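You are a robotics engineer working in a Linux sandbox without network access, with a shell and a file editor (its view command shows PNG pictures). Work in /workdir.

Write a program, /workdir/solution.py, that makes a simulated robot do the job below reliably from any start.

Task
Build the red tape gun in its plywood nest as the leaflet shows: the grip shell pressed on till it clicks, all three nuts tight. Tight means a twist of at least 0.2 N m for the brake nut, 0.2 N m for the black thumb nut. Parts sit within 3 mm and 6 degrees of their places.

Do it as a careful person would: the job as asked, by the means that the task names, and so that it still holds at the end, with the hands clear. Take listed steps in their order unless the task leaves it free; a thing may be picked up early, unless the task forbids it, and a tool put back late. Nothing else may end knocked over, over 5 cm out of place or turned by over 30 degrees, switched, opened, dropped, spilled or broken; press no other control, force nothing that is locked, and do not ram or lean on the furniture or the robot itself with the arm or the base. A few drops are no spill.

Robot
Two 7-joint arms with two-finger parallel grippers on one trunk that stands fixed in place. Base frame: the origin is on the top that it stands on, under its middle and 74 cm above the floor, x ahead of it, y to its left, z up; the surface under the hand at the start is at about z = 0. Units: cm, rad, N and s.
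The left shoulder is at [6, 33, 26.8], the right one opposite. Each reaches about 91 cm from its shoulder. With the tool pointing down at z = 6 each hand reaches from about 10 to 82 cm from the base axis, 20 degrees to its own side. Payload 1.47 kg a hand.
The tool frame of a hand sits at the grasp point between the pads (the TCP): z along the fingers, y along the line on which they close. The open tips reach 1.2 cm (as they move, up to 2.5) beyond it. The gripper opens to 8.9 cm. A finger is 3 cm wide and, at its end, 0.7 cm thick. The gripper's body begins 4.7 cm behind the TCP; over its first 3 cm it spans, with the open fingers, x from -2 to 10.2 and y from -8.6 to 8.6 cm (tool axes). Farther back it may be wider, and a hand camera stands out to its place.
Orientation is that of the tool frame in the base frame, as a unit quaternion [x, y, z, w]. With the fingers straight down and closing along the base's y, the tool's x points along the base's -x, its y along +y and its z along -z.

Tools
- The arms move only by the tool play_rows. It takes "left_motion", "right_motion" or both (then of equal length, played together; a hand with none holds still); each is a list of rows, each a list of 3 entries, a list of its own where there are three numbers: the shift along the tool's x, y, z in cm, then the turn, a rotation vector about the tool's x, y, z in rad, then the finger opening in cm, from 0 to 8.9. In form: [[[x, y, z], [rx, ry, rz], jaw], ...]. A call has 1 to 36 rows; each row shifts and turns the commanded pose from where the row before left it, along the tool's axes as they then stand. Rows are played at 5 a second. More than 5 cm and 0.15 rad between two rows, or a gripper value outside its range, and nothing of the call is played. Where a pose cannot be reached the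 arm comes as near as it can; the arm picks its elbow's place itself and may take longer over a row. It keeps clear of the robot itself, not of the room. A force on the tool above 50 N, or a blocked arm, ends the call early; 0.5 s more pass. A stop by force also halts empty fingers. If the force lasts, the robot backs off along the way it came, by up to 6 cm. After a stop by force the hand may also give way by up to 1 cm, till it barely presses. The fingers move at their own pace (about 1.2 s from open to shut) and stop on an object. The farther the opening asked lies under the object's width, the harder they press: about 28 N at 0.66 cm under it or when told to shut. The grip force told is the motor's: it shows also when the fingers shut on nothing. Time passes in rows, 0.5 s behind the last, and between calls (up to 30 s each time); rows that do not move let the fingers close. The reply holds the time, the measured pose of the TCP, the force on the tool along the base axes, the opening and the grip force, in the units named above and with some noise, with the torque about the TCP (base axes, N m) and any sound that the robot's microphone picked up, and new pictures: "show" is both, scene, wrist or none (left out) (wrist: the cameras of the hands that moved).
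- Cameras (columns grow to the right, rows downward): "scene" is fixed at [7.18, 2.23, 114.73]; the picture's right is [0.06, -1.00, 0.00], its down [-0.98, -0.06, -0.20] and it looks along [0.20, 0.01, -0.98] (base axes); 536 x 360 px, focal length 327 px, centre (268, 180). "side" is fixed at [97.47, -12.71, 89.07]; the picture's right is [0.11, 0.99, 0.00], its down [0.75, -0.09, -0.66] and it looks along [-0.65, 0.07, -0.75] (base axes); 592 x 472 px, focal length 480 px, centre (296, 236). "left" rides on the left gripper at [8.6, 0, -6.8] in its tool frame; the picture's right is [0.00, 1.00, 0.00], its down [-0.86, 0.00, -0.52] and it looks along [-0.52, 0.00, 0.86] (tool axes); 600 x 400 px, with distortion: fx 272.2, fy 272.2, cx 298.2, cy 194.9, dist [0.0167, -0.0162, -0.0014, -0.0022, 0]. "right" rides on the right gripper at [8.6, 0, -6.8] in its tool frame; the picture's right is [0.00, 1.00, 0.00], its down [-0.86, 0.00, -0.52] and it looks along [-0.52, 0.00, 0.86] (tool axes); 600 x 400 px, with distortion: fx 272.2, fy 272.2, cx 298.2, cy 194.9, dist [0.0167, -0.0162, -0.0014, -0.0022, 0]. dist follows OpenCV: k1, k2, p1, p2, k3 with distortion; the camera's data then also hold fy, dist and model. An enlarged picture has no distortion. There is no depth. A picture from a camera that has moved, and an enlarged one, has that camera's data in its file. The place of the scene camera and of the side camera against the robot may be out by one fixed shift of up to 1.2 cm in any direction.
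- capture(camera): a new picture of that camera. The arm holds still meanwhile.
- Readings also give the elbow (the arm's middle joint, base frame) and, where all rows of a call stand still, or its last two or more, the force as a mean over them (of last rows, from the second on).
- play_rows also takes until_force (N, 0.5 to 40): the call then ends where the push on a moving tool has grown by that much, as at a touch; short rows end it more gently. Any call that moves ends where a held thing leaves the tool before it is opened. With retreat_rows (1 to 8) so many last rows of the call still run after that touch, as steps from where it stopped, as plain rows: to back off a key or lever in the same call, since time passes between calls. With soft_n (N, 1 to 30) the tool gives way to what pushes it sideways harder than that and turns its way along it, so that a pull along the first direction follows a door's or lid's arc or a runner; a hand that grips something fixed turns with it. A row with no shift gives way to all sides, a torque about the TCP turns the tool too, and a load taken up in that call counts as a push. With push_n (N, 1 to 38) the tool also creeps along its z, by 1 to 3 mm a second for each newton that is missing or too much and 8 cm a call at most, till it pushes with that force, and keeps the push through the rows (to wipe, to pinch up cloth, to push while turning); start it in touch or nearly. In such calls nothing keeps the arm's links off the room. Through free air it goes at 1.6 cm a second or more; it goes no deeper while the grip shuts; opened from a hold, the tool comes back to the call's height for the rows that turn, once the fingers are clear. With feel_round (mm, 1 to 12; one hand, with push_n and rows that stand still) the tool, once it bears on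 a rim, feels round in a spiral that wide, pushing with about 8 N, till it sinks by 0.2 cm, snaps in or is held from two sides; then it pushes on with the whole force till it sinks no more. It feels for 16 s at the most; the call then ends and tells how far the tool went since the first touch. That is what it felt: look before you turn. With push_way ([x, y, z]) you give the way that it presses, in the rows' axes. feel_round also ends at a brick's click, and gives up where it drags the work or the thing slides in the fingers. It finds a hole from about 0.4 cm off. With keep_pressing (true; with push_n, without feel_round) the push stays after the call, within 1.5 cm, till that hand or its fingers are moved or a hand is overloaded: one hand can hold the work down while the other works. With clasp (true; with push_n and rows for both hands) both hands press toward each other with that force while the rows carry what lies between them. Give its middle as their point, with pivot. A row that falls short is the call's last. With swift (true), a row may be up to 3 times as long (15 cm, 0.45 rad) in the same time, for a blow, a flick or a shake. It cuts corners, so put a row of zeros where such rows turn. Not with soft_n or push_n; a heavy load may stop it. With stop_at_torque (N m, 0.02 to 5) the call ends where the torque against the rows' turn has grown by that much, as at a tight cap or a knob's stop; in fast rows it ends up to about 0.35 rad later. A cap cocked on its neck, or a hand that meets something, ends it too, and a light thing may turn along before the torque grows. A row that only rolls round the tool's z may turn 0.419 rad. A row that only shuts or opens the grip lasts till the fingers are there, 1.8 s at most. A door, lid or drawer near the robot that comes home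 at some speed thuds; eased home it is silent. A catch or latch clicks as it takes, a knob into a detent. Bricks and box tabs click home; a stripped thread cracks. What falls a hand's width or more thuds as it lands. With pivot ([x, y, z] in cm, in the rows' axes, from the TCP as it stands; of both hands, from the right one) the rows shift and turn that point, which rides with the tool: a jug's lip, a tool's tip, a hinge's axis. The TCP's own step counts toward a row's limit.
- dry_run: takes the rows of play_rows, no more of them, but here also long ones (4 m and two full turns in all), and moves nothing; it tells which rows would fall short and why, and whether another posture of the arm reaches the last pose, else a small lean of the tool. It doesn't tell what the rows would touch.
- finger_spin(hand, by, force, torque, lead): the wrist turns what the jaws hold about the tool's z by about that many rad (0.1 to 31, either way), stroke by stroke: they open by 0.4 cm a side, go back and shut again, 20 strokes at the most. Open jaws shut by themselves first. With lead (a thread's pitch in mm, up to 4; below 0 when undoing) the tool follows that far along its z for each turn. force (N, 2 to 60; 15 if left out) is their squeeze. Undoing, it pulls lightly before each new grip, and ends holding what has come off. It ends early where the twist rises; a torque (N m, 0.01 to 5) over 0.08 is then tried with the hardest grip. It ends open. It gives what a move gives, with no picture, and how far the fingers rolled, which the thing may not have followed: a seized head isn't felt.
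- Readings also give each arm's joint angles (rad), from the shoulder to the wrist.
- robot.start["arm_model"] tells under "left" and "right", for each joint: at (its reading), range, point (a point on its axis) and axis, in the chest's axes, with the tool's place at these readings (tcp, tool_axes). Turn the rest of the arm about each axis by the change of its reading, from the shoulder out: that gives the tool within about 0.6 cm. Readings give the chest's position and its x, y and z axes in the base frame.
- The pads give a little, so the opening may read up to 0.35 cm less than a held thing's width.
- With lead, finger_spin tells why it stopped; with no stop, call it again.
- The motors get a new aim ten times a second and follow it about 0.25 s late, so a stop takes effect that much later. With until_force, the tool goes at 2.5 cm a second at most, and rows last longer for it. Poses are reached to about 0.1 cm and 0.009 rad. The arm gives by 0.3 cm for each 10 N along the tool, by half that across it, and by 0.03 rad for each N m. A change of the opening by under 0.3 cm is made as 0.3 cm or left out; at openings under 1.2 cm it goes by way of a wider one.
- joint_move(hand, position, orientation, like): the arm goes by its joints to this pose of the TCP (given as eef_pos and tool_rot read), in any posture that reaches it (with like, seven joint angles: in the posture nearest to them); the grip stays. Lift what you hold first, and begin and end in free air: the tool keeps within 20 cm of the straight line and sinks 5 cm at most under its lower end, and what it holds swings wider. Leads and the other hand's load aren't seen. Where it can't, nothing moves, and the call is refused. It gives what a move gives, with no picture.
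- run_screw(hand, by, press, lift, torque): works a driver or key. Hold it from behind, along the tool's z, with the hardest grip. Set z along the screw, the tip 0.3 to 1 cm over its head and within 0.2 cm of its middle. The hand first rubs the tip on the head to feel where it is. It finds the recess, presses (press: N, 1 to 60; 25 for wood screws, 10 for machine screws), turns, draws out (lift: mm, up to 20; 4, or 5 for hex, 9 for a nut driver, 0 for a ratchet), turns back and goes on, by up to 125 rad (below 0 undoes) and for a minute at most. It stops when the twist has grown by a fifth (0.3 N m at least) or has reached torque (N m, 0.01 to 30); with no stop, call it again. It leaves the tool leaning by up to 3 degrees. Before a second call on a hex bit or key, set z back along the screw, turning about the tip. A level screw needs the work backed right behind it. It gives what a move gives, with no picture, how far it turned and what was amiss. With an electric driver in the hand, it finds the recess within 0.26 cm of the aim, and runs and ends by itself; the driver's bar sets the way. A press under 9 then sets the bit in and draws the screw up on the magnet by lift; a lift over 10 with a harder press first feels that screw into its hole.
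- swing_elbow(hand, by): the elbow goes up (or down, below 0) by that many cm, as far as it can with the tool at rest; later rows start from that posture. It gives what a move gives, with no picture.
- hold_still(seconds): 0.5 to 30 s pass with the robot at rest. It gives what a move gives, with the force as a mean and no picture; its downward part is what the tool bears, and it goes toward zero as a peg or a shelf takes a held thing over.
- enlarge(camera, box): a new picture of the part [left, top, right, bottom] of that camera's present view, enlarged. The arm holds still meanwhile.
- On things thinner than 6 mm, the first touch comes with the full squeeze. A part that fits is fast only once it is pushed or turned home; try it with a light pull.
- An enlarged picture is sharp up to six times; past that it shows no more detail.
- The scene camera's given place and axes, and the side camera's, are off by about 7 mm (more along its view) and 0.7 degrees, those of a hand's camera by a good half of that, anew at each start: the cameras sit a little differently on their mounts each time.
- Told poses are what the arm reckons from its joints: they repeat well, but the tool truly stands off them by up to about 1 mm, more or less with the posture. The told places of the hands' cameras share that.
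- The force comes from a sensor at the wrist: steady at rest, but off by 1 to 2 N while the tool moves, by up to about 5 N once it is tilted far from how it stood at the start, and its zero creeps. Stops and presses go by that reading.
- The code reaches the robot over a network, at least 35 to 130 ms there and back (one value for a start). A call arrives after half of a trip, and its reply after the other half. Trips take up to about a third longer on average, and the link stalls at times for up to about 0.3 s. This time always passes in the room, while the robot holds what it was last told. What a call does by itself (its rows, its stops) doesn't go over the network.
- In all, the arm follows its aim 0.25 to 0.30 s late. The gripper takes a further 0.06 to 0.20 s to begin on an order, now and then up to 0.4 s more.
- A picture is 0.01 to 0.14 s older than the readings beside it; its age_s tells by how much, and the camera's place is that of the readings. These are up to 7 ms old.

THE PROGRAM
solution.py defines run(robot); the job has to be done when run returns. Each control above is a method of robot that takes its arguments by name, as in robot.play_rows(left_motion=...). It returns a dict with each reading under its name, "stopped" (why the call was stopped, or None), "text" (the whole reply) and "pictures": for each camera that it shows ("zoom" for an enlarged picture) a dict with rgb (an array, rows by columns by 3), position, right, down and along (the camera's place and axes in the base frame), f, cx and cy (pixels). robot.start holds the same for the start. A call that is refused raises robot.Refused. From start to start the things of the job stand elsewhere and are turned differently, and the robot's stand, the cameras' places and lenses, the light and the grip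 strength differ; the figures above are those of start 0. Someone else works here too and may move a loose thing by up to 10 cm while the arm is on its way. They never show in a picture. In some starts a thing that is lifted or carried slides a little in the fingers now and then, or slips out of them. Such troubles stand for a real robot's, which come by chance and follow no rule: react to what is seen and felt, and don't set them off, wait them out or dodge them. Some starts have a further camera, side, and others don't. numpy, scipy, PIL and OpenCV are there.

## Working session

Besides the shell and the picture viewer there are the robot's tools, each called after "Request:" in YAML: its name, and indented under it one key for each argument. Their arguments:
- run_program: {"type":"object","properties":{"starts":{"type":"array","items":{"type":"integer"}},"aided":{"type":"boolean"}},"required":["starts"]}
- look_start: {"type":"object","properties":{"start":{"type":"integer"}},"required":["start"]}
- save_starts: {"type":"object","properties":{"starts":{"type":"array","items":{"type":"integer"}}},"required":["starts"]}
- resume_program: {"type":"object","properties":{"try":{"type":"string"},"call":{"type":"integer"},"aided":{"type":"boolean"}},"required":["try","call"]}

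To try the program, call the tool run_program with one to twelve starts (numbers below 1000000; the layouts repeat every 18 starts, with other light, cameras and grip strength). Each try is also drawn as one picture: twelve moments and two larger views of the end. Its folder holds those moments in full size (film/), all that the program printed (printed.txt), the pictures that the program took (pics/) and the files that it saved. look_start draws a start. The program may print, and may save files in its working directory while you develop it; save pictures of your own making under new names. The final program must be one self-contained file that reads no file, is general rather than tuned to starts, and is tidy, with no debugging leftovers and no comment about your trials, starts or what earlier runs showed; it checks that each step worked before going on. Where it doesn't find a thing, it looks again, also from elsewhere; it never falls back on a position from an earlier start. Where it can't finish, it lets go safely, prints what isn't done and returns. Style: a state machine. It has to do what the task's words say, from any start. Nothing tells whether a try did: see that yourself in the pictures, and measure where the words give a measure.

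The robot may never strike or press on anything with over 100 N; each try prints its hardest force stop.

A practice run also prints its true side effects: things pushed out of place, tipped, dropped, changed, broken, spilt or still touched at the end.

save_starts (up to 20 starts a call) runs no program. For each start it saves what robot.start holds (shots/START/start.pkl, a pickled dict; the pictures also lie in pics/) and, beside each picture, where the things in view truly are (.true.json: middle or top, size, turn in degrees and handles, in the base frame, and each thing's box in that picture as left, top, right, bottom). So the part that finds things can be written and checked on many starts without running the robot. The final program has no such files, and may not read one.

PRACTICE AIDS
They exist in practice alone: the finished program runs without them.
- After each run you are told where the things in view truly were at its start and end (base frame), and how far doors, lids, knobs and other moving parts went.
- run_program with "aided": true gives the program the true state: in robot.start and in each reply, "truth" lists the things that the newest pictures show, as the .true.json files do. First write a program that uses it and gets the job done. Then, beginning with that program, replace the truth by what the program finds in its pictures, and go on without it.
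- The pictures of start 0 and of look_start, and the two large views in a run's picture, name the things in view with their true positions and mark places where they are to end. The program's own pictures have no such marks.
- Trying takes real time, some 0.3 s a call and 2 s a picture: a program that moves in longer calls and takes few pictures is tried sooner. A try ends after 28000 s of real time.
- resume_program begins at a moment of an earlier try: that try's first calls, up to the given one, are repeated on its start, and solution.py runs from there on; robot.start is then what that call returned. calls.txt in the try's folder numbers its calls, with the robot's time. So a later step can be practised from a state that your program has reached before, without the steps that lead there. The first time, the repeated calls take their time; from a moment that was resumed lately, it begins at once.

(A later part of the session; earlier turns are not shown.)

View /workdir/pics/l2.png

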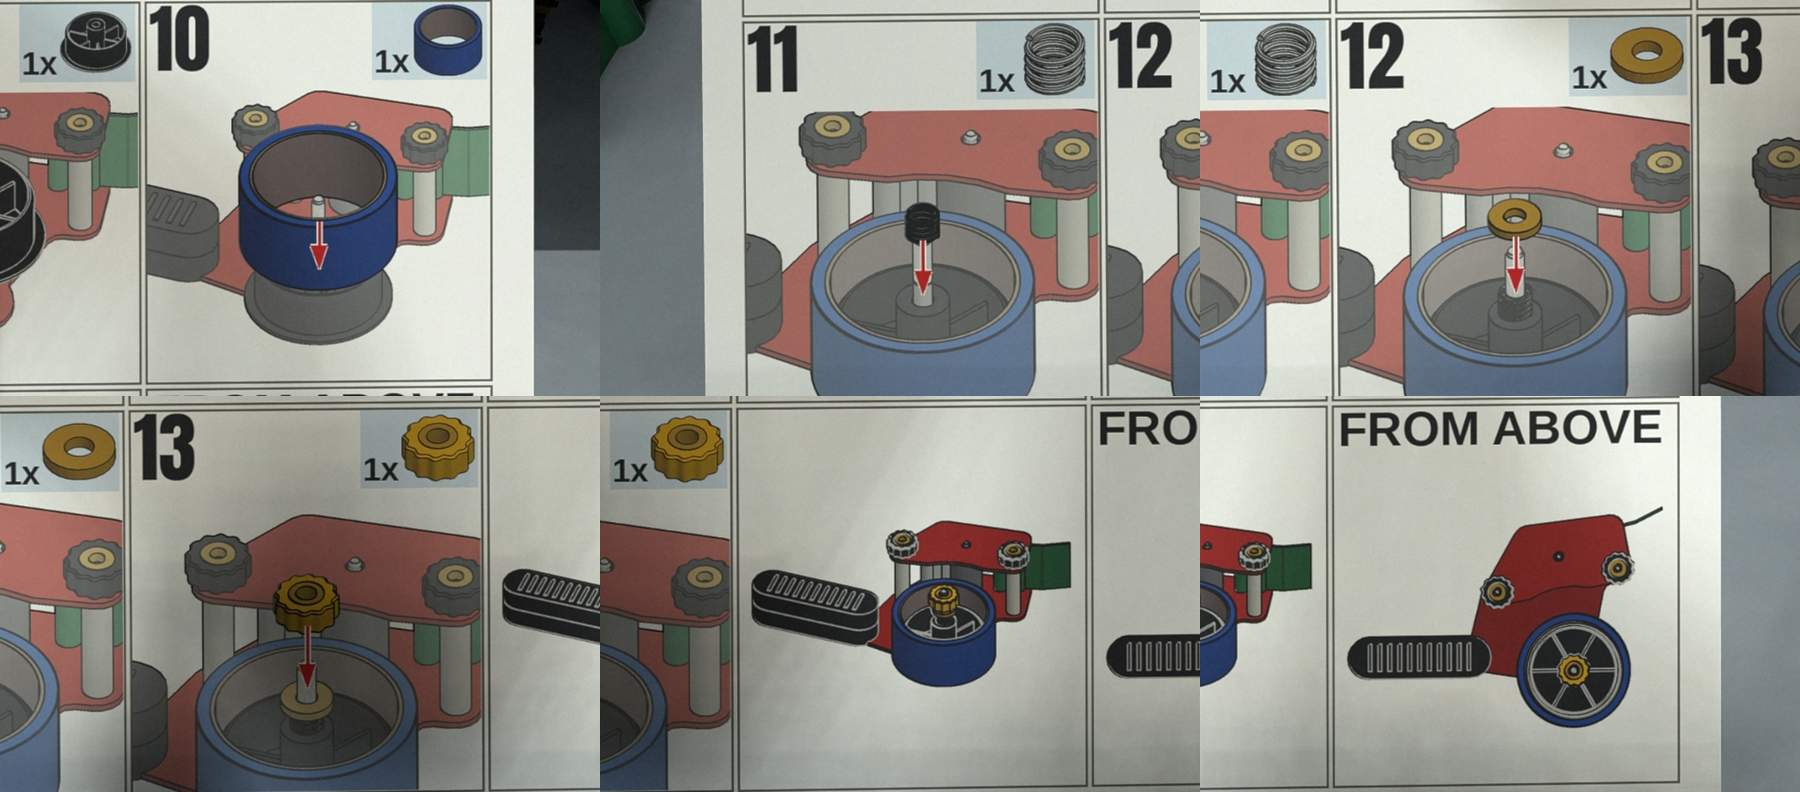

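```bash
mkdir -p /workdir/dev; cd /workdir
cat > dev/x0.py <<'E'
import numpy as np, cv2, json, pickle
from scipy.spatial.transform import Rotation as Ro
DOWN=np.array([[-1.,0,0],[0,1,0],[0,0,-1]])
def Rz(a): return Ro.from_rotvec([0,0,a]).as_matrix()
def Ry(a): return Ro.from_rotvec([0,a,0]).as_matrix()
CAMP=np.array([8.6,0,-6.8]); CAMD=np.array([-0.5161,0,0.8565])
class H:
    def __init__(s,robot,hand):
        s.r=robot; s.h=hand; s.upd(robot.start); s.jaw=8.9; s.log=[]
    def upd(s,r):
        s.last=r
        s.p=np.array(r[s.h+'_eef_pos']); s.R=Ro.from_quat(r[s.h+'_tool_rot']).as_matrix()
        s.q=np.array(r[s.h+'_joint angles']); s.w=r[s.h+'_gripper_width']; s.f=np.array(r[s.h+'_force'])
        return r
    def rows(s,p,R,step=4.0,jaw=None):
        if jaw is not None: s.jaw=jaw
        rv=Ro.from_matrix(s.R.T@R).as_rotvec(); d=np.array(p)-s.p
        n=max(1,int(np.ceil(max(np.linalg.norm(d)/step,np.linalg.norm(rv)/0.14))))
        rows=[]; Rc=s.R.copy()
        for i in range(n):
            rows.append([list(Rc.T@d/n),list(rv/n),s.jaw]); Rc=Rc@Ro.from_rotvec(rv/n).as_matrix()
        return rows
    def play(s,rows,**k):
        return s.upd(s.r.play_rows(**{s.h+'_motion':rows},show='none',**k))
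    def go(s,p,R=None,step=4.0,jaw=None,**k):
        R=s.R if R is None else R
        return s.play(s.rows(p,R,step,jaw),**k)
    def jm(s,p,R,like=None):
        k={} if like is None else dict(like=list(like))
        return s.upd(s.r.joint_move(hand=s.h,position=list(map(float,p)),orientation=list(Ro.from_matrix(R).as_quat()),**k))
    def cap(s):
        s.pic=s.r.capture(camera=s.h)['pictures'][s.h]; return s.pic
    def zoom(s,X,size):
        Rt=s.R; c=s.p+Rt@CAMP; al=Rt@CAMD; ri=Rt[:,1]; dn=np.cross(al,ri)
        q=np.array(X)-c; z=q@al; u=298.2+272.2*(q@ri)/z; v=194.9+272.2*(q@dn)/z
        h=max(34,272.2*size/z/2); h=min(h,199); w=h*1.5
        u=np.clip(u,w,600-w); v=np.clip(v,h,400-h)
        return s.r.enlarge(camera=s.h,box=[float(u-w),float(v-h),float(u+w),float(v+h)])['pictures']['zoom']
    def lookpose(s,X,dist,yaw,tilt):
        # tilt: angle of the optical axis from vertical
        R=Rz(yaw)@Ry(np.radians(31.07)-tilt)@DOWN
        return np.array(X)-R@CAMD*dist-R@CAMP,R
E
cat dev/x0.py > solution.py; cat >> solution.py <<'E'
def run(robot):
    L=H(robot,'left'); R=H(robot,'right')
    L.jm([30,40,32],DOWN)
    X=np.array([37,-14.5,4])
    for yaw,tilt,d in ((0,0,28),(0,31,24),(-50,31,24),(-100,31,24),(-140,31,25),(50,31,24),(90,31,24),(130,31,25)):
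        p,Rm=R.lookpose(X,d,np.radians(yaw),np.radians(tilt))
        try:
            R.jm(p,Rm)
        except robot.Refused as e:
            print(yaw,e); continue
        print(yaw,tilt,p.round(2),R.p,R.q,R.last['stopped'])
        R.cap(); R.zoom(X,18); R.zoom([41,-15.5,4],10)
    # small-move behaviour
    R.jm([35,-20,20],DOWN); print(R.p,R.last['right_tool_rot'])
    for d in (0,0,0.02,0.02,0.02,0.05,0.05,0.1,-0.02,-0.02,-0.05,-0.05,-0.1,-0.1,1,-1):
        R.play([[[d,0,0],[0,0,0],8.9]]); print(d,R.p,R.last['right_tool_rot'],R.last['t'])
    print(R.last['text'])
    print(robot.dry_run(right_motion=[[[50,0,0],[0,0,0],8.9],[[-150,0,0],[0,0,0],8.9]]))
E
```

```text
(no output)
```

Request:
run_program:
  starts: [0]
  aided: true

```text
start 0: the program ran to its end; ended at 38 s after 51 calls; force stops 0; side effects: none; picture: runs/005_start0/film.png
truly, at the start (base frame, cm): brake pad middle [27.5, 23.0, 2.0], turned -90.0 degrees; tape hub middle [18.5, -22.3, 2.0], turned 118.0 degrees; blue tape roll middle [25.2, -52.4, 2.4], turned -86.0 degrees; brake spring middle [12.7, -10.4, 0.6], turned 148.0 degrees; brass washer middle [27.5, 11.2, 2.0], turned -90.0 degrees; tape guide middle [22.2, -7.6, 2.5], turned 26.0 degrees; tape wiper middle [63.6, 25.7, 2.5], turned 176.0 degrees; rubber roller middle [47.8, -19.3, 2.5], turned -171.0 degrees; spacer sleeve middle [39.5, 29.0, 2.6], turned 145.0 degrees; spacer sleeve middle [22.2, -1.5, 2.6], turned -153.0 degrees; side plate middle [42.0, -35.4, 1.4], turned -105.0 degrees; brake nut middle [51.0, -50.6, 0.8], turned -79.0 degrees; black thumb nut middle [37.2, -55.4, 0.8], turned -158.0 degrees; black thumb nut middle [15.7, -45.7, 0.8], turned -65.0 degrees; grip shell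 middle [27.6, -35.7, 0.9], turned -155.0 degrees; peg board middle [35.8, 17.0, 1.2], turned -90.0 degrees
truly, at the end (base frame, cm): brake pad middle [27.5, 23.0, 2.0], turned -90.0 degrees; tape hub middle [18.5, -22.3, 2.0], turned 118.0 degrees; blue tape roll middle [25.2, -52.4, 2.4], turned -86.0 degrees; brake spring middle [12.7, -10.4, 0.6], turned 148.0 degrees; brass washer middle [27.5, 11.2, 2.0], turned -90.0 degrees; tape guide middle [22.2, -7.6, 2.5], turned 26.0 degrees; tape wiper middle [63.6, 25.7, 2.5], turned 176.0 degrees; rubber roller middle [47.8, -19.3, 2.5], turned -171.0 degrees; spacer sleeve middle [39.5, 29.0, 2.6], turned 145.0 degrees; spacer sleeve middle [22.2, -1.5, 2.6], turned -153.0 degrees; side plate middle [42.0, -35.4, 1.4], turned -105.0 degrees; brake nut middle [51.0, -50.6, 0.8], turned -79.0 degrees; black thumb nut middle [37.2, -55.4, 0.8], turned -158.0 degrees; black thumb nut middle [15.7, -45.7, 0.8], turned -65.0 degrees; grip shell middle [27.6, -35.7, 0.9], turned -155.0 degrees; tape gun frame middle [36.5, -10.9, 5.0], turned -90.0 degrees
0]]
{'stopped': None, 'text': "right hand would fall short: row 1, 2 (row 1: the arm would meet the robot's body; short by 27.6 cm and 0.0 rad; no clear posture reaches the last pose from here)", 'right hand would fall short': "row 1, 2 (row 1: the arm would meet the robot's body; short by 27.6 cm and 0.0 rad; no clear posture reaches the last pose from here)", 'truth': [{'name': 'brake pad', 'centre': [27.5, 23.0, 2.0], 'size': [3.6, 3.6, 0.4], 'yaw': -90.0, 'tilt': 0, 'foot_top_z': [1.8, 2.2]}, {'name': 'tape hub', 'centre': [18.5, -22.3, 2.0], 'size': [8.6, 8.6, 4.0], 'yaw': 118.0, 'tilt': 0, 'foot_top_z': [0.0, 4.0]}, {'name': 'blue tape roll', 'centre': [25.2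, -52.4, 2.4], 'size': [9.3, 9.3, 4.8], 'yaw': -86.0, 'tilt': 0, 'foot_top_z': [0.0, 4.8]}, {'name': 'brake spring', 'centre': [12.7, -10.4, 0.6], 'size': [1.4, 1.4, 1.2], 'yaw': 148.0, 'tilt': 0, 'foot_top_z': [0.0, 1.2]}, {'name': 'brass washer', 'centre': [27.5, 11.2, 2.0], 'size': [2.2, 2.2, 0.4], 'yaw': -90.0, 'tilt': 0, 'foot_top_z': [1.8, 2.2]}, {'name': 'tape guide', 'centre': [22.2, -7.6, 2.5], 'size': [3.6, 3.7, 5.0], 'yaw': 26.0, 'tilt': 0, 'foot_top_z': [0.0, 5.0]}, {'name': 'tape wiper', 'centre': [63.6, 25.7, 2.5], 'size': [6.4, 2.8, 5.0], 'yaw': 176.0, 'tilt': 0, 'foot_top_z': [0.0, 5.0]}, {'name': 'rubber roller', 'centre': [47.8, -19.3, 2.5], 'size': [2.8, 2.8, 5.0], 'yaw': -171.0, 'tilt': 0, 'foot_top_z': [0.0, 5.0]}, {'name': 'spacer sleeve', 'centre': [39.5, 29.0, 2.6], 'size': [1.3, 1.3, 5.2], 'yaw': 145.0, 'tilt': 0, 'foot_top_z': [0.0, 5.2]}, {'name': 'spacer sleeve', 'centre': [22.2, -1.5, 2.6], 'size': [1.3, 1.3, 5.2], 'yaw': -153.0, 'tilt': 0, 'foot_top_z': [0.0, 5.2]}, {'name': 'side plate', 'centre': [42.0, -35.4, 1.4], 'size': [12.0, 7.2, 0.3], 'yaw': -105.0, 'tilt': 0, 'foot_top_z': [1.2, 1.5]}, {'name': 'brake nut', 'centre': [51.0, -50.6, 0.8], 'size': [2.6, 2.6, 1.5], 'yaw': -79.0, 'tilt': 0, 'foot_top_z': [0.0, 1.5]}, {'name': 'black thumb nut', 'centre': [37.2, -55.4, 0.8], 'size': [2.6, 2.6, 1.5], 'yaw': -158.0, 'tilt': 0, 'foot_top_z': [0.0, 1.5]}, {'name': 'black thumb nut', 'centre': [15.7, -45.7, 0.8], 'size': [2.6, 2.6, 1.5], 'yaw': -65.0, 'tilt': 0, 'foot_top_z': [0.0, 1.5]}, {'name': 'grip shell', 'centre': [27.6, -35.7, 0.9], 'size': [11.6, 3.4, 1.8], 'yaw': -155.0, 'tilt': 0, 'foot_top_z': [0.0, 1.8]}, {'name': 'tape gun frame', 'centre': [36.5, -10.9, 5.0], 'size': [23.0, 15.1, 8.1], 'yaw': -90.0, 'tilt': 0, 'foot_top_z': [0.9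, 9.0]}], 'pictures': {}}
```

```bash
cd /workdir; head -c 3500 runs/005_start0/printed.txt; ls runs/005_start0/pics | grep png | tr '\n' ' '; cat > dev/mont.py <<'E'
import sys,cv2,numpy as np
def mont(files,cols,out,gain=1.0,scale=1.0,label=True):
    ims=[]
    for f in files:
        im=cv2.imread(f) if isinstance(f,str) else f
        im=cv2.resize(im,(int(600*scale),int(400*scale)),interpolation=cv2.INTER_AREA)
        if gain!=1: im=(255*(im/255.)**(1/gain)).astype(np.uint8)
        if label and isinstance(f,str): cv2.putText(im,f.split('/')[-1][:-4],(3,14),0,0.5,(0,255,255),1)
        ims.append(im)
    while len(ims)%cols: ims.append(ims[0]*0)
    cv2.imwrite(out,np.vstack([np.hstack(ims[i:i+cols]) for i in range(0,len(ims),cols)]))
if __name__=='__main__':
    mont(sys.argv[5:],int(sys.argv[2]),sys.argv[1],float(sys.argv[3]),float(sys.argv[4]))
E
python3 dev/mont.py pics/m.png 3 1.3 1 $(ls runs/005_start0/pics/*.png | grep -v 000_ | head -9)
```

```text
0 0 [ 40.86 -14.5   21.74] [ 40.91 -14.49  21.76] [-0.668  0.382  1.183  1.859 -0.07   1.602 -2.557] None
0 31 [ 33.23 -14.5   17.76] [ 33.22 -14.51  17.74] [ 0.735 -0.422 -0.133  2.599 -0.065  0.965 -2.492] None
-50 31 [ 34.58 -11.61  17.76] [ 34.57 -11.59  17.74] [ 0.108 -0.363  0.511  2.51   0.213  0.963 -1.794] None
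-100 31 [ 37.65 -10.79  17.76] [ 37.65 -10.74  17.75] [ 0.178 -0.234  0.419  2.419  0.119  0.941 -0.878] None
-140 31 [ 40.28 -11.75  18.62] [ 40.27 -11.78  18.59] [ 0.246 -0.18   0.297  2.353  0.068  0.962 -0.199] None
50 31 [ 34.58 -17.39  17.76] [ 34.57 -17.35  17.73] [-0.695 -0.918  1.038  2.548  0.791  1.29   2.103] None
90 31 [ 37.   -18.27  17.76] [ 36.99 -18.27  17.75] [-0.337 -0.496  0.737  2.543  0.382  1.018  1.7  ] None
130 31 [ 39.75 -17.78  18.62] [ 39.76 -17.72  18.59] [ 0.157 -0.293  0.257  2.459  0.089  0.967  1.222] None
[ 34.98 -20.03  19.97] [0.0, 1.0, -0.002, 0.001]
0 [ 34.98 -20.02  19.98] [0.0, 1.0, -0.002, 0.002] 26.1
0 [ 34.98 -20.02  19.98] [0.0, 1.0, -0.002, 0.002] 26.9
0.02 [ 34.98 -20.02  19.98] [0.0, 1.0, -0.002, 0.002] 27.7
0.02 [ 34.98 -20.02  19.98] [0.0, 1.0, -0.002, 0.002] 28.6
0.02 [ 34.98 -20.02  19.98] [0.0, 1.0, -0.002, 0.002] 29.4
0.05 [ 34.89 -20.02  19.96] [0.0, 1.0, -0.002, 0.001] 30.1
0.05 [ 34.9  -20.02  19.97] [0.0, 1.0, -0.002, 0.002] 31.0
0.1 [ 34.79 -20.04  19.97] [0.0, 1.0, -0.002, 0.001] 31.8
-0.02 [ 34.8  -20.04  19.97] [0.0, 1.0, -0.002, 0.002] 32.6
-0.02 [ 34.8  -20.04  19.97] [0.0, 1.0, -0.002, 0.001] 33.4
-0.05 [ 34.8  -20.04  19.97] [0.0, 1.0, -0.002, 0.002] 34.2
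-0.05 [ 34.9  -20.03  19.95] [0.0, 1.0, -0.002, 0.002] 35.0
-0.1 [ 35.01 -20.02  19.96] [0.0, 1.0, -0.002, 0.002] 35.8
-0.1 [ 35.12 -20.02  19.97] [0.0, 1.0, -0.002, 0.002] 36.6
1 [ 34.1  -20.05  20.01] [0.001, 1.0, -0.002, 0.002] 37.5
-1 [ 35.16 -19.99  20.  ] [0.0, 1.0, -0.002, 0.001] 38.3
t: 38.3
left_eef_pos: [29.98, 39.99, 31.99]
left_tool_rot: [0.002, 1.0, 0.002, 0.0]
left_force: [-0.1, 0.3, 0.1]
left_torque: [-0.04, -0.01, 0.0]
left_gripper_width: 8.88
left_grip_force: 0.1
left_joint angles: [0.759, -1.063, -0.574, 2.388, -0.504, 1.721, -2.772]
left_elbow: [-8.99, 51.2, 44.92]
right_eef_pos: [35.16, -19.99, 20.0]
right_tool_rot: [0.0, 1.0, -0.002, 0.001]
right_force: [0.2, -0.2, 0.2]
right_torque: [0.03, 0.03, 0.0]
right_gripper_width: 8.88
right_grip_force: 0.1
right_joint angles: [0.773, -0.52, -0.323, 2.583, -0.185, 1.063, -2.559]
right_elbow: [-0.2, -41.3, 54.69]
right joints allow a turn about the tool's z of: [6.283, -1.396]
chest position: [0.0, 0.01, 26.8]
chest axes: [[1.0, 0.0, 0.0], [0.0, 1.0, 0.0], [0.0, 0.0, 1.0]]
{'stopped': None, 'text': "right hand would fall short: row 1, 2 (row 1: the arm would meet the robot's body; short by 27.6 cm and 0.0 rad; no clear posture reaches the last pose from here)", 'right hand would fall short': "row 1, 2 (row 1: the arm would meet the robot's body; short by 27.6 cm and 0.0 rad; no clear posture reaches the last pose from here)", 'truth': [{'name': 'brake pad', 'centre': [27.5, 23.0, 2.0], 'size': [3.6, 3.6, 0.4], 'yaw': -90.0, 'tilt': 0, 'foot_top_z': [1.8, 2.2]}, {'name': 'tape hub', 'centre': [18.5, -22.3, 2.0], 'size': [8.6, 8.6, 4.0], 'yaw': 118.0, 'tilt': 0, 'foot_top_z': [0.0, 4.0]}, {'name': 'blue tape roll', 'centre': [25.2, -52.4, 2.4], 'size': [9.3, 9.3, 4.8], 'yaw': -86.0, 'tilt': 0, 'foot_top_z': [0.0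, 4.8]}, {'name': 'brake spring', 'centre': [12.7, -10.4, 0.6], 'size': [1.4, 1.4, 1.2], 'yaw': 148.0, 'tilt': 0, 'foot_top_z': [0.0, 1.2]000_left.png 000_right.png 000_scene.png 000_side.png 003_right.png 004_zoom.png 005_zoom.png 008_right.png 009_zoom.png 010_zoom.png 012_right.png 013_zoom.png 014_zoom.png 016_right.png 017_zoom.png 018_zoom.png 021_right.png 022_zoom.png 023_zoom.png 025_right.png 026_zoom.png 027_zoom.png 030_right.png 031_zoom.png 032_zoom.png 034_right.png 035_zoom.png 036_zoom.png 
```

View /workdir/pics/m.png

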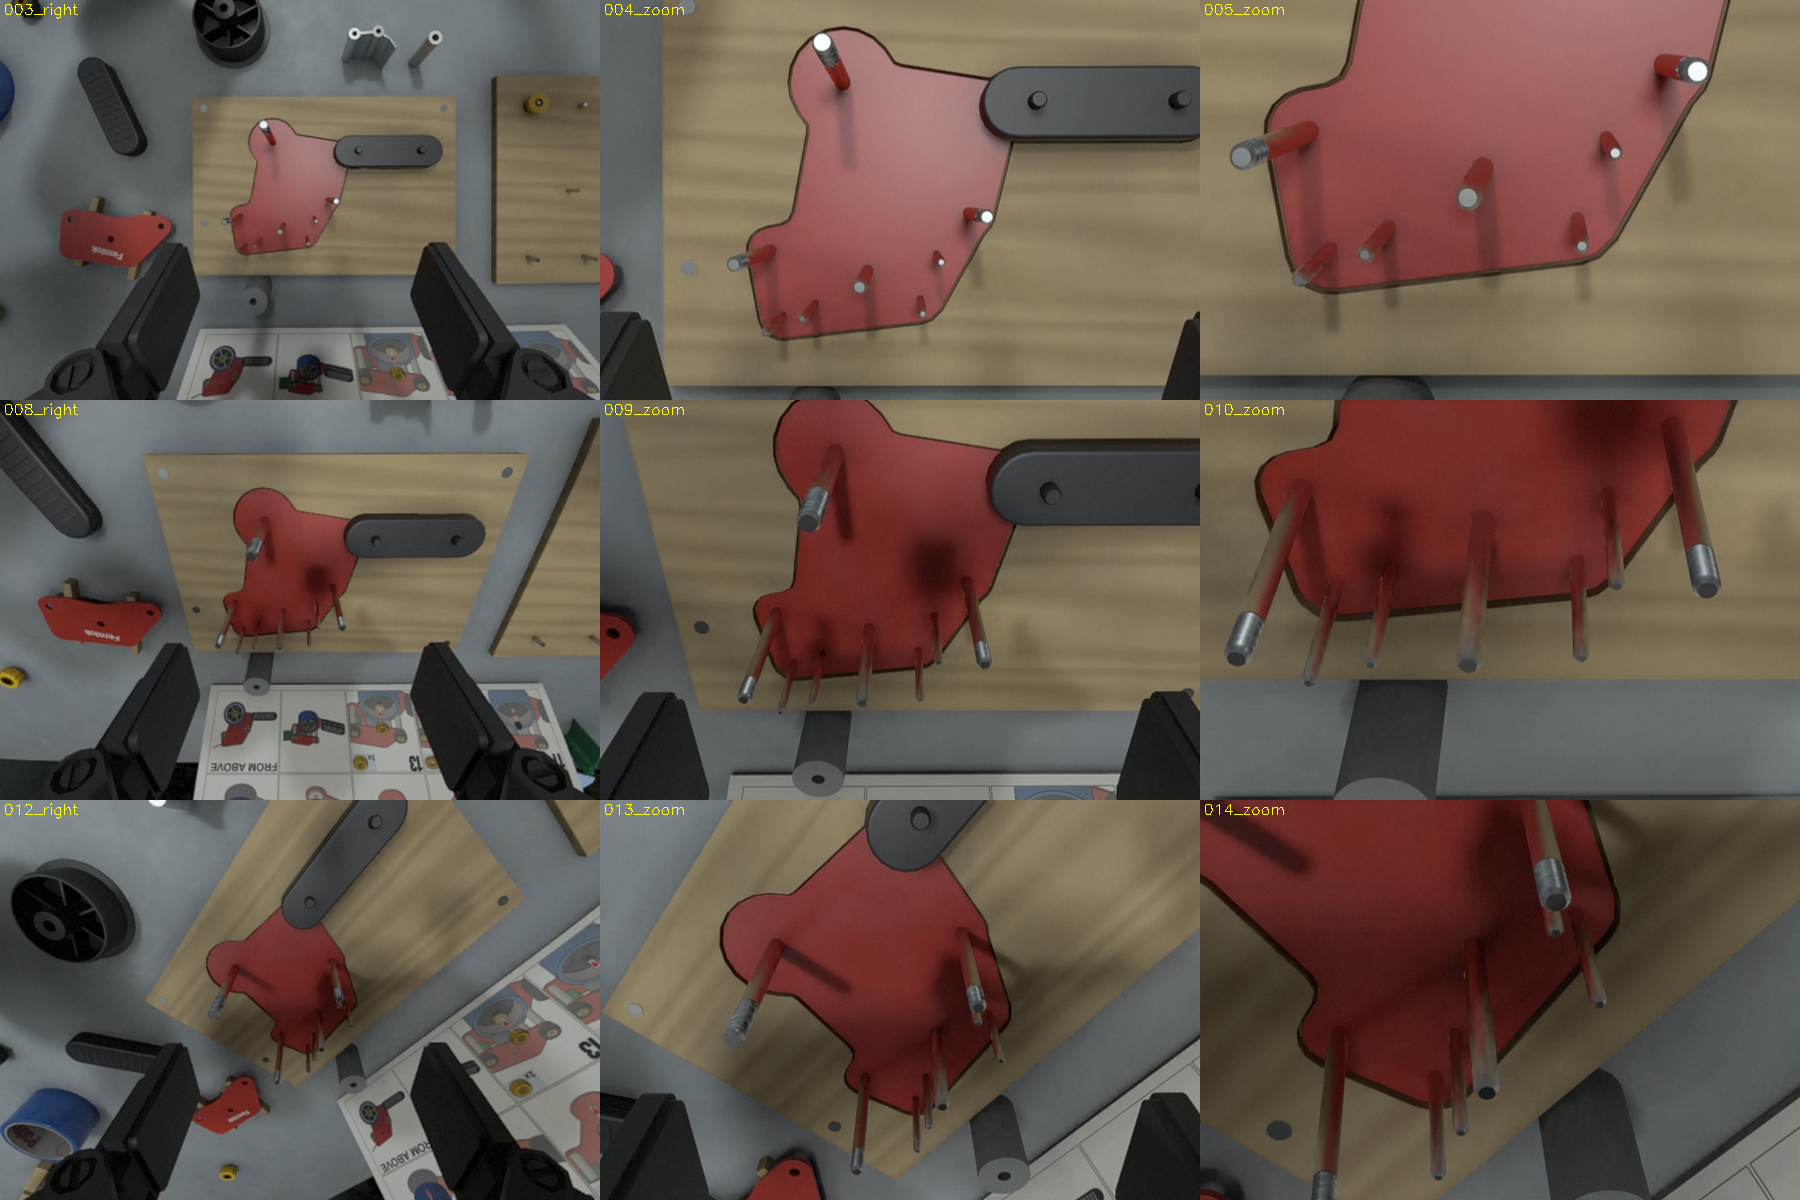

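```bash
cd /workdir; for f in $(ls runs/005_start0/pics/*.json | grep -v 000_ | head -6); do cat $f; echo; done; cat > dev/kin_test.py <<'E'
import numpy as np,pickle
from scipy.spatial.transform import Rotation as Ro
for s in (0,1,8,15):
  st=pickle.load(open(f'shots/{s}/start.pkl','rb'))
  for h in('left','right'):
    m=st['arm_model'][h]
    # zero pose
    P=np.array(m['point']);A=np.array(m['axis']);A/=np.linalg.norm(A,axis=1)[:,None];tcp=np.array(m['tcp']);T=np.array(m['tool_axes']).T
    for j in range(7):
        R=Ro.from_rotvec(-m['at'][j]*A[j]).as_matrix()
        P[j+1:]=(P[j+1:]-P[j])@R.T+P[j]; A[j+1:]=A[j+1:]@R.T; tcp=R@(tcp-P[j])+P[j]; T=R@T
    print(s,h,P.round(2).tolist(),A.round(3).tolist(),tcp.round(2),T.round(3).tolist())
E
python3 dev/kin_test.py
cat dev/x0.py > solution.py; cat >> solution.py <<'E'
def run(robot):
    L=H(robot,'left'); R=H(robot,'right')
    T={}
    for t in robot.start['truth']: T[t['name']]=t
    L.jm([30,40,32],DOWN)
    def tour(A,names,yaws):
      for n in names:
        t=T[n]; X=np.array(t['centre']); sz=max(t['size'])*1.35+0.6
        for yaw,tilt in yaws:
            d=max(19,sz*1.0)
            p,Rm=A.lookpose(X,d,np.radians(yaw),np.radians(tilt))
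            p0=p+[0,0,0]
            if p[2]<12: 
                d+=(12-p[2])/np.cos(np.radians(tilt)); p,Rm=A.lookpose(X,d,np.radians(yaw),np.radians(tilt))
            try: A.jm(p,Rm)
            except robot.Refused as e:
                print(n,yaw,e); continue
            A.play([[[0,0,0],[0,0,0],8.9]])
            A.zoom(X,sz); print(n,yaw,tilt,A.last['stopped'])
    tour(R,['tape hub','blue tape roll','grip shell','side plate','black thumb nut','brake nut'],[(0,0),(0,45),(-90,45)])
    R.jm([35,-40,32],DOWN)
    tour(L,['tape guide','brake spring','brass washer','brake pad','spacer sleeve'],[(-60,0),(-60,45),(-150,45)])
    tour(L,['tape wiper'],[(0,0),(-60,45),(0,45)])
E
```

```text
{"position": [37.05, -14.58, 32.09], "right": [-0.0007, 1.0, 0.0025], "down": [1.0, 0.0007, 0.0034], "along": [0.0034, 0.0025, -1.0], "f": 272.2, "cx": 298.2, "cy": 194.9, "fy": 272.2, "dist": [0.0167, -0.0162, -0.0014, -0.0022, 0], "model": "radial", "age_s": 0.027}
{"position": [37.06, -14.58, 32.09], "right": [-0.0005, 1.0, 0.0023], "down": [1.0, 0.0005, 0.0031], "along": [0.0031, 0.0023, -1.0], "f": 616.4, "cx": 300.0, "cy": 200.2, "age_s": 0.017}
{"position": [37.05, -14.58, 32.08], "right": [-0.0006, 1.0, 0.0022], "down": [1.0, 0.0006, 0.0029], "along": [0.0029, 0.0022, -1.0], "f": 1108.6, "cx": 341.0, "cy": 44.4, "age_s": 0.03}
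{"position": [24.7, -14.54, 24.63], "right": [-0.0014, 1.0, -0.0014], "down": [0.8584, 0.0019, 0.5129], "along": [0.5129, -0.0005, -0.8584], "f": 272.2, "cx": 298.2, "cy": 194.9, "fy": 272.2, "dist": [0.0167, -0.0162, -0.0014, -0.0022, 0], "model": "radial", "age_s": 0.027}
{"position": [24.71, -14.54, 24.63], "right": [-0.0013, 1.0, -0.0016], "down": [0.8586, 0.0019, 0.5127], "along": [0.5127, -0.0006, -0.8586], "f": 528.6, "cx": 298.5, "cy": 196.1, "age_s": 0.041}
{"position": [24.72, -14.54, 24.63], "right": [-0.0012, 1.0, -0.0017], "down": [0.8586, 0.0018, 0.5126], "along": [0.5126, -0.0008, -0.8586], "f": 1030.7, "cx": 338.9, "cy": 59.8, "age_s": 0.021}
0 left [[6.0, 33.0, 0.0], [6.0, 33.0, 0.0], [6.0, 33.0, 29.3], [11.25, 33.0, 29.3], [3.5, 33.0, 63.55], [3.5, 33.0, 63.55], [-4.1, 33.01, 73.25]] [[0.0, 0.0, -1.0], [0.0, 1.0, 0.0], [0.0, 0.0, -1.0], [0.0, 1.0, -0.0], [-0.0, -0.0, -1.0], [0.0, 1.0, -0.0], [-0.0, -0.0, -1.0]] [-4.1  33.01 88.23] [[-1.0, -0.0, 0.0], [0.0, -1.0, 0.0], [0.0, 0.0, 1.0]]
0 right [[6.0, -33.0, 0.0], [6.0, -33.0, 0.0], [6.0, -33.0, 29.3], [11.25, -33.0, 29.31], [3.51, -33.0, 63.56], [3.51, -33.0, 63.56], [-4.09, -33.0, 73.26]] [[0.0, 0.0, 1.0], [0.0, 1.0, 0.0], [-0.0, -0.0, 1.0], [0.0, 1.0, -0.0], [-0.0, 0.0, 1.0], [0.0, 1.0, 0.0], [-0.0, 0.0, 1.0]] [ -4.08 -33.    88.24] [[-1.0, -0.0, -0.0], [0.0, -1.0, 0.0], [-0.0, 0.0, 1.0]]
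1 left [[6.0, 33.0, 0.0], [6.0, 33.0, 0.0], [6.0, 33.0, 29.3], [11.25, 32.99, 29.3], [3.49, 32.99, 63.56], [3.49, 32.99, 63.56], [-4.11, 32.99, 73.26]] [[0.0, 0.0, -1.0], [0.0, 1.0, 0.0], [0.0, 0.0, -1.0], [-0.0, 1.0, 0.0], [0.0, 0.0, -1.0], [-0.0, 1.0, 0.0], [0.0, 0.0, -1.0]] [-4.12 32.99 88.24] [[-1.0, 0.0, -0.0], [-0.0, -1.0, -0.0], [-0.0, -0.0, 1.0]]
1 right [[6.0, -33.0, 0.0], [6.0, -33.0, 0.0], [6.0, -33.0, 29.3], [11.26, -33.0, 29.3], [3.51, -33.0, 63.55], [3.51, -33.0, 63.55], [-4.09, -33.0, 73.26]] [[0.0, 0.0, 1.0], [0.0, 1.0, 0.0], [0.0, -0.0, 1.0], [0.0, 1.0, 0.0], [0.0, 0.0, 1.0], [-0.0, 1.0, 0.0], [0.0, -0.0, 1.0]] [ -4.1  -33.    88.23] [[-1.0, 0.0, 0.0], [-0.0, -1.0, -0.0], [0.0, -0.0, 1.0]]
8 left [[6.0, 33.0, 0.0], [6.0, 33.0, 0.0], [6.0, 33.0, 29.31], [11.26, 33.0, 29.31], [3.51, 33.0, 63.55], [3.51, 33.0, 63.55], [-4.09, 33.0, 73.25]] [[0.0, 0.0, -1.0], [0.0, 1.0, 0.0], [-0.0, -0.0, -1.0], [0.0, 1.0, -0.0], [0.0, -0.0, -1.0], [0.0, 1.0, -0.0], [0.0, -0.0, -1.0]] [-4.09 33.   88.23] [[-1.0, -0.0, -0.0], [0.0, -1.0, 0.0], [-0.0, 0.0, 1.0]]
8 right [[6.0, -33.0, 0.0], [6.0, -33.0, 0.0], [6.01, -33.0, 29.31], [11.25, -33.0, 29.3], [3.5, -33.0, 63.55], [3.5, -33.0, 63.55], [-4.1, -33.01, 73.24]] [[0.0, 0.0, 1.0], [-0.0, 1.0, 0.0], [0.0, 0.0, 1.0], [-0.0, 1.0, 0.0], [0.0, -0.0, 1.0], [-0.0, 1.0, 0.0], [0.0, -0.0, 1.0]] [ -4.1  -33.02  88.22] [[-1.0, 0.0, 0.0], [-0.0, -1.0, -0.0], [0.0, -0.0, 1.0]]
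15 left [[6.0, 33.0, 0.0], [6.0, 33.0, 0.0], [6.0, 33.0, 29.31], [11.25, 33.0, 29.3], [3.5, 33.0, 63.55], [3.5, 33.0, 63.55], [-4.1, 33.0, 73.25]] [[0.0, 0.0, -1.0], [-0.0, 1.0, 0.0], [-0.0, 0.0, -1.0], [0.0, 1.0, -0.0], [0.0, 0.0, -1.0], [0.0, 1.0, -0.0], [0.0, 0.0, -1.0]] [-4.1  33.   88.23] [[-1.0, -0.0, -0.0], [0.0, -1.0, -0.0], [-0.0, -0.0, 1.0]]
15 right [[6.0, -33.0, 0.0], [6.0, -33.0, 0.0], [6.0, -33.0, 29.3], [11.25, -33.0, 29.3], [3.5, -33.0, 63.56], [3.5, -33.0, 63.56], [-4.1, -33.0, 73.26]] [[0.0, 0.0, 1.0], [-0.0, 1.0, 0.0], [-0.0, -0.0, 1.0], [0.0, 1.0, -0.0], [0.0, 0.0, 1.0], [0.0, 1.0, -0.0], [0.0, -0.0, 1.0]] [ -4.09 -33.    88.23] [[-1.0, 0.0, 0.0], [-0.0, -1.0, -0.0], [0.0, -0.0, 1.0]]
```

Request:
run_program:
  starts: [0]
  aided: true

```text
start 0: the program ran to its end; ended at 116 s after 94 calls; force stops 0; side effects: none; picture: runs/006_start0/film.png
truly, at the start (base frame, cm): brake pad middle [27.5, 23.0, 2.0], turned -90.0 degrees; tape hub middle [18.5, -22.3, 2.0], turned 118.0 degrees; blue tape roll middle [25.2, -52.4, 2.4], turned -86.0 degrees; brake spring middle [12.7, -10.4, 0.6], turned 148.0 degrees; brass washer middle [27.5, 11.2, 2.0], turned -90.0 degrees; tape guide middle [22.2, -7.6, 2.5], turned 26.0 degrees; tape wiper middle [63.6, 25.7, 2.5], turned 176.0 degrees; rubber roller middle [47.8, -19.3, 2.5], turned -171.0 degrees; spacer sleeve middle [39.5, 29.0, 2.6], turned 145.0 degrees; spacer sleeve middle [22.2, -1.5, 2.6], turned -153.0 degrees; side plate middle [42.0, -35.4, 1.4], turned -105.0 degrees; brake nut middle [51.0, -50.6, 0.8], turned -79.0 degrees; black thumb nut middle [37.2, -55.4, 0.8], turned -158.0 degrees; black thumb nut middle [15.7, -45.7, 0.8], turned -65.0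 degrees; grip shell middle [27.6, -35.7, 0.9], turned -155.0 degrees; peg board middle [35.8, 17.0, 1.2], turned -90.0 degrees
truly, at the end (base frame, cm): brake pad middle [27.5, 23.0, 2.0], turned -90.0 degrees; tape hub middle [18.5, -22.3, 2.0], turned 118.0 degrees; blue tape roll middle [25.2, -52.4, 2.4], turned -86.0 degrees; brake spring middle [12.7, -10.4, 0.6], turned 148.0 degrees; brass washer middle [27.5, 11.2, 2.0], turned -90.0 degrees; tape guide middle [22.2, -7.6, 2.5], turned 26.0 degrees; tape wiper middle [63.6, 25.7, 2.5], turned 176.0 degrees; rubber roller middle [47.8, -19.3, 2.5], turned -171.0 degrees; spacer sleeve middle [39.5, 29.0, 2.6], turned 145.0 degrees; spacer sleeve middle [22.2, -1.5, 2.6], turned -153.0 degrees; side plate middle [42.0, -35.4, 1.4], turned -105.0 degrees; brake nut middle [51.0, -50.6, 0.8], turned -79.0 degrees; black thumb nut middle [37.2, -55.4, 0.8], turned -158.0 degrees; black thumb nut middle [15.7, -45.7, 0.8], turned -65.0 degrees; grip shell middle [27.6, -35.7, 0.9], turned -155.0 degrees; peg board middle [35.8, 17.0, 1.2], turned -90.0 degrees
tape hub 0 0 None
tape hub 0 it found no way there; nothing moved
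tape hub -90 45 None
blue tape roll 0 0 None
blue tape roll 0 45 None
blue tape roll -90 45 None
grip shell 0 0 None
grip shell 0 it found no way there; nothing moved
grip shell -90 45 None
side plate 0 0 None
side plate 0 45 None
side plate -90 45 None
black thumb nut 0 0 None
black thumb nut 0 it found no way there; nothing moved
black thumb nut -90 it found no way there; nothing moved
brake nut 0 0 None
brake nut 0 45 None
brake nut -90 45 None
tape guide -60 0 None
tape guide -60 it found no way there; nothing moved
tape guide -150 45 None
brake spring -60 it found no way there; nothing moved
brake spring -60 45 None
brake spring -150 it found no way there; nothing moved
brass washer -60 0 None
brass washer -60 45 None
brass washer -150 45 None
brake pad -60 0 None
brake pad -60 45 None
brake pad -150 45 None
spacer sleeve -60 0 None
spacer sleeve -60 45 None
spacer sleeve -150 45 None
tape wiper 0 it found no way there; nothing moved
tape wiper -60 45 None
tape wiper 0 45 None
```

```bash
cd /workdir; F=($(ls runs/006_start0/pics/*zoom.png)); echo ${#F[@]}; python3 dev/mont.py pics/m.png 4 1.4 0.8 ${F[@]:0:14};  python3 dev/mont.py pics/m2.png 4 1.4 0.8 ${F[@]:14:16}
```

```text
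28
```

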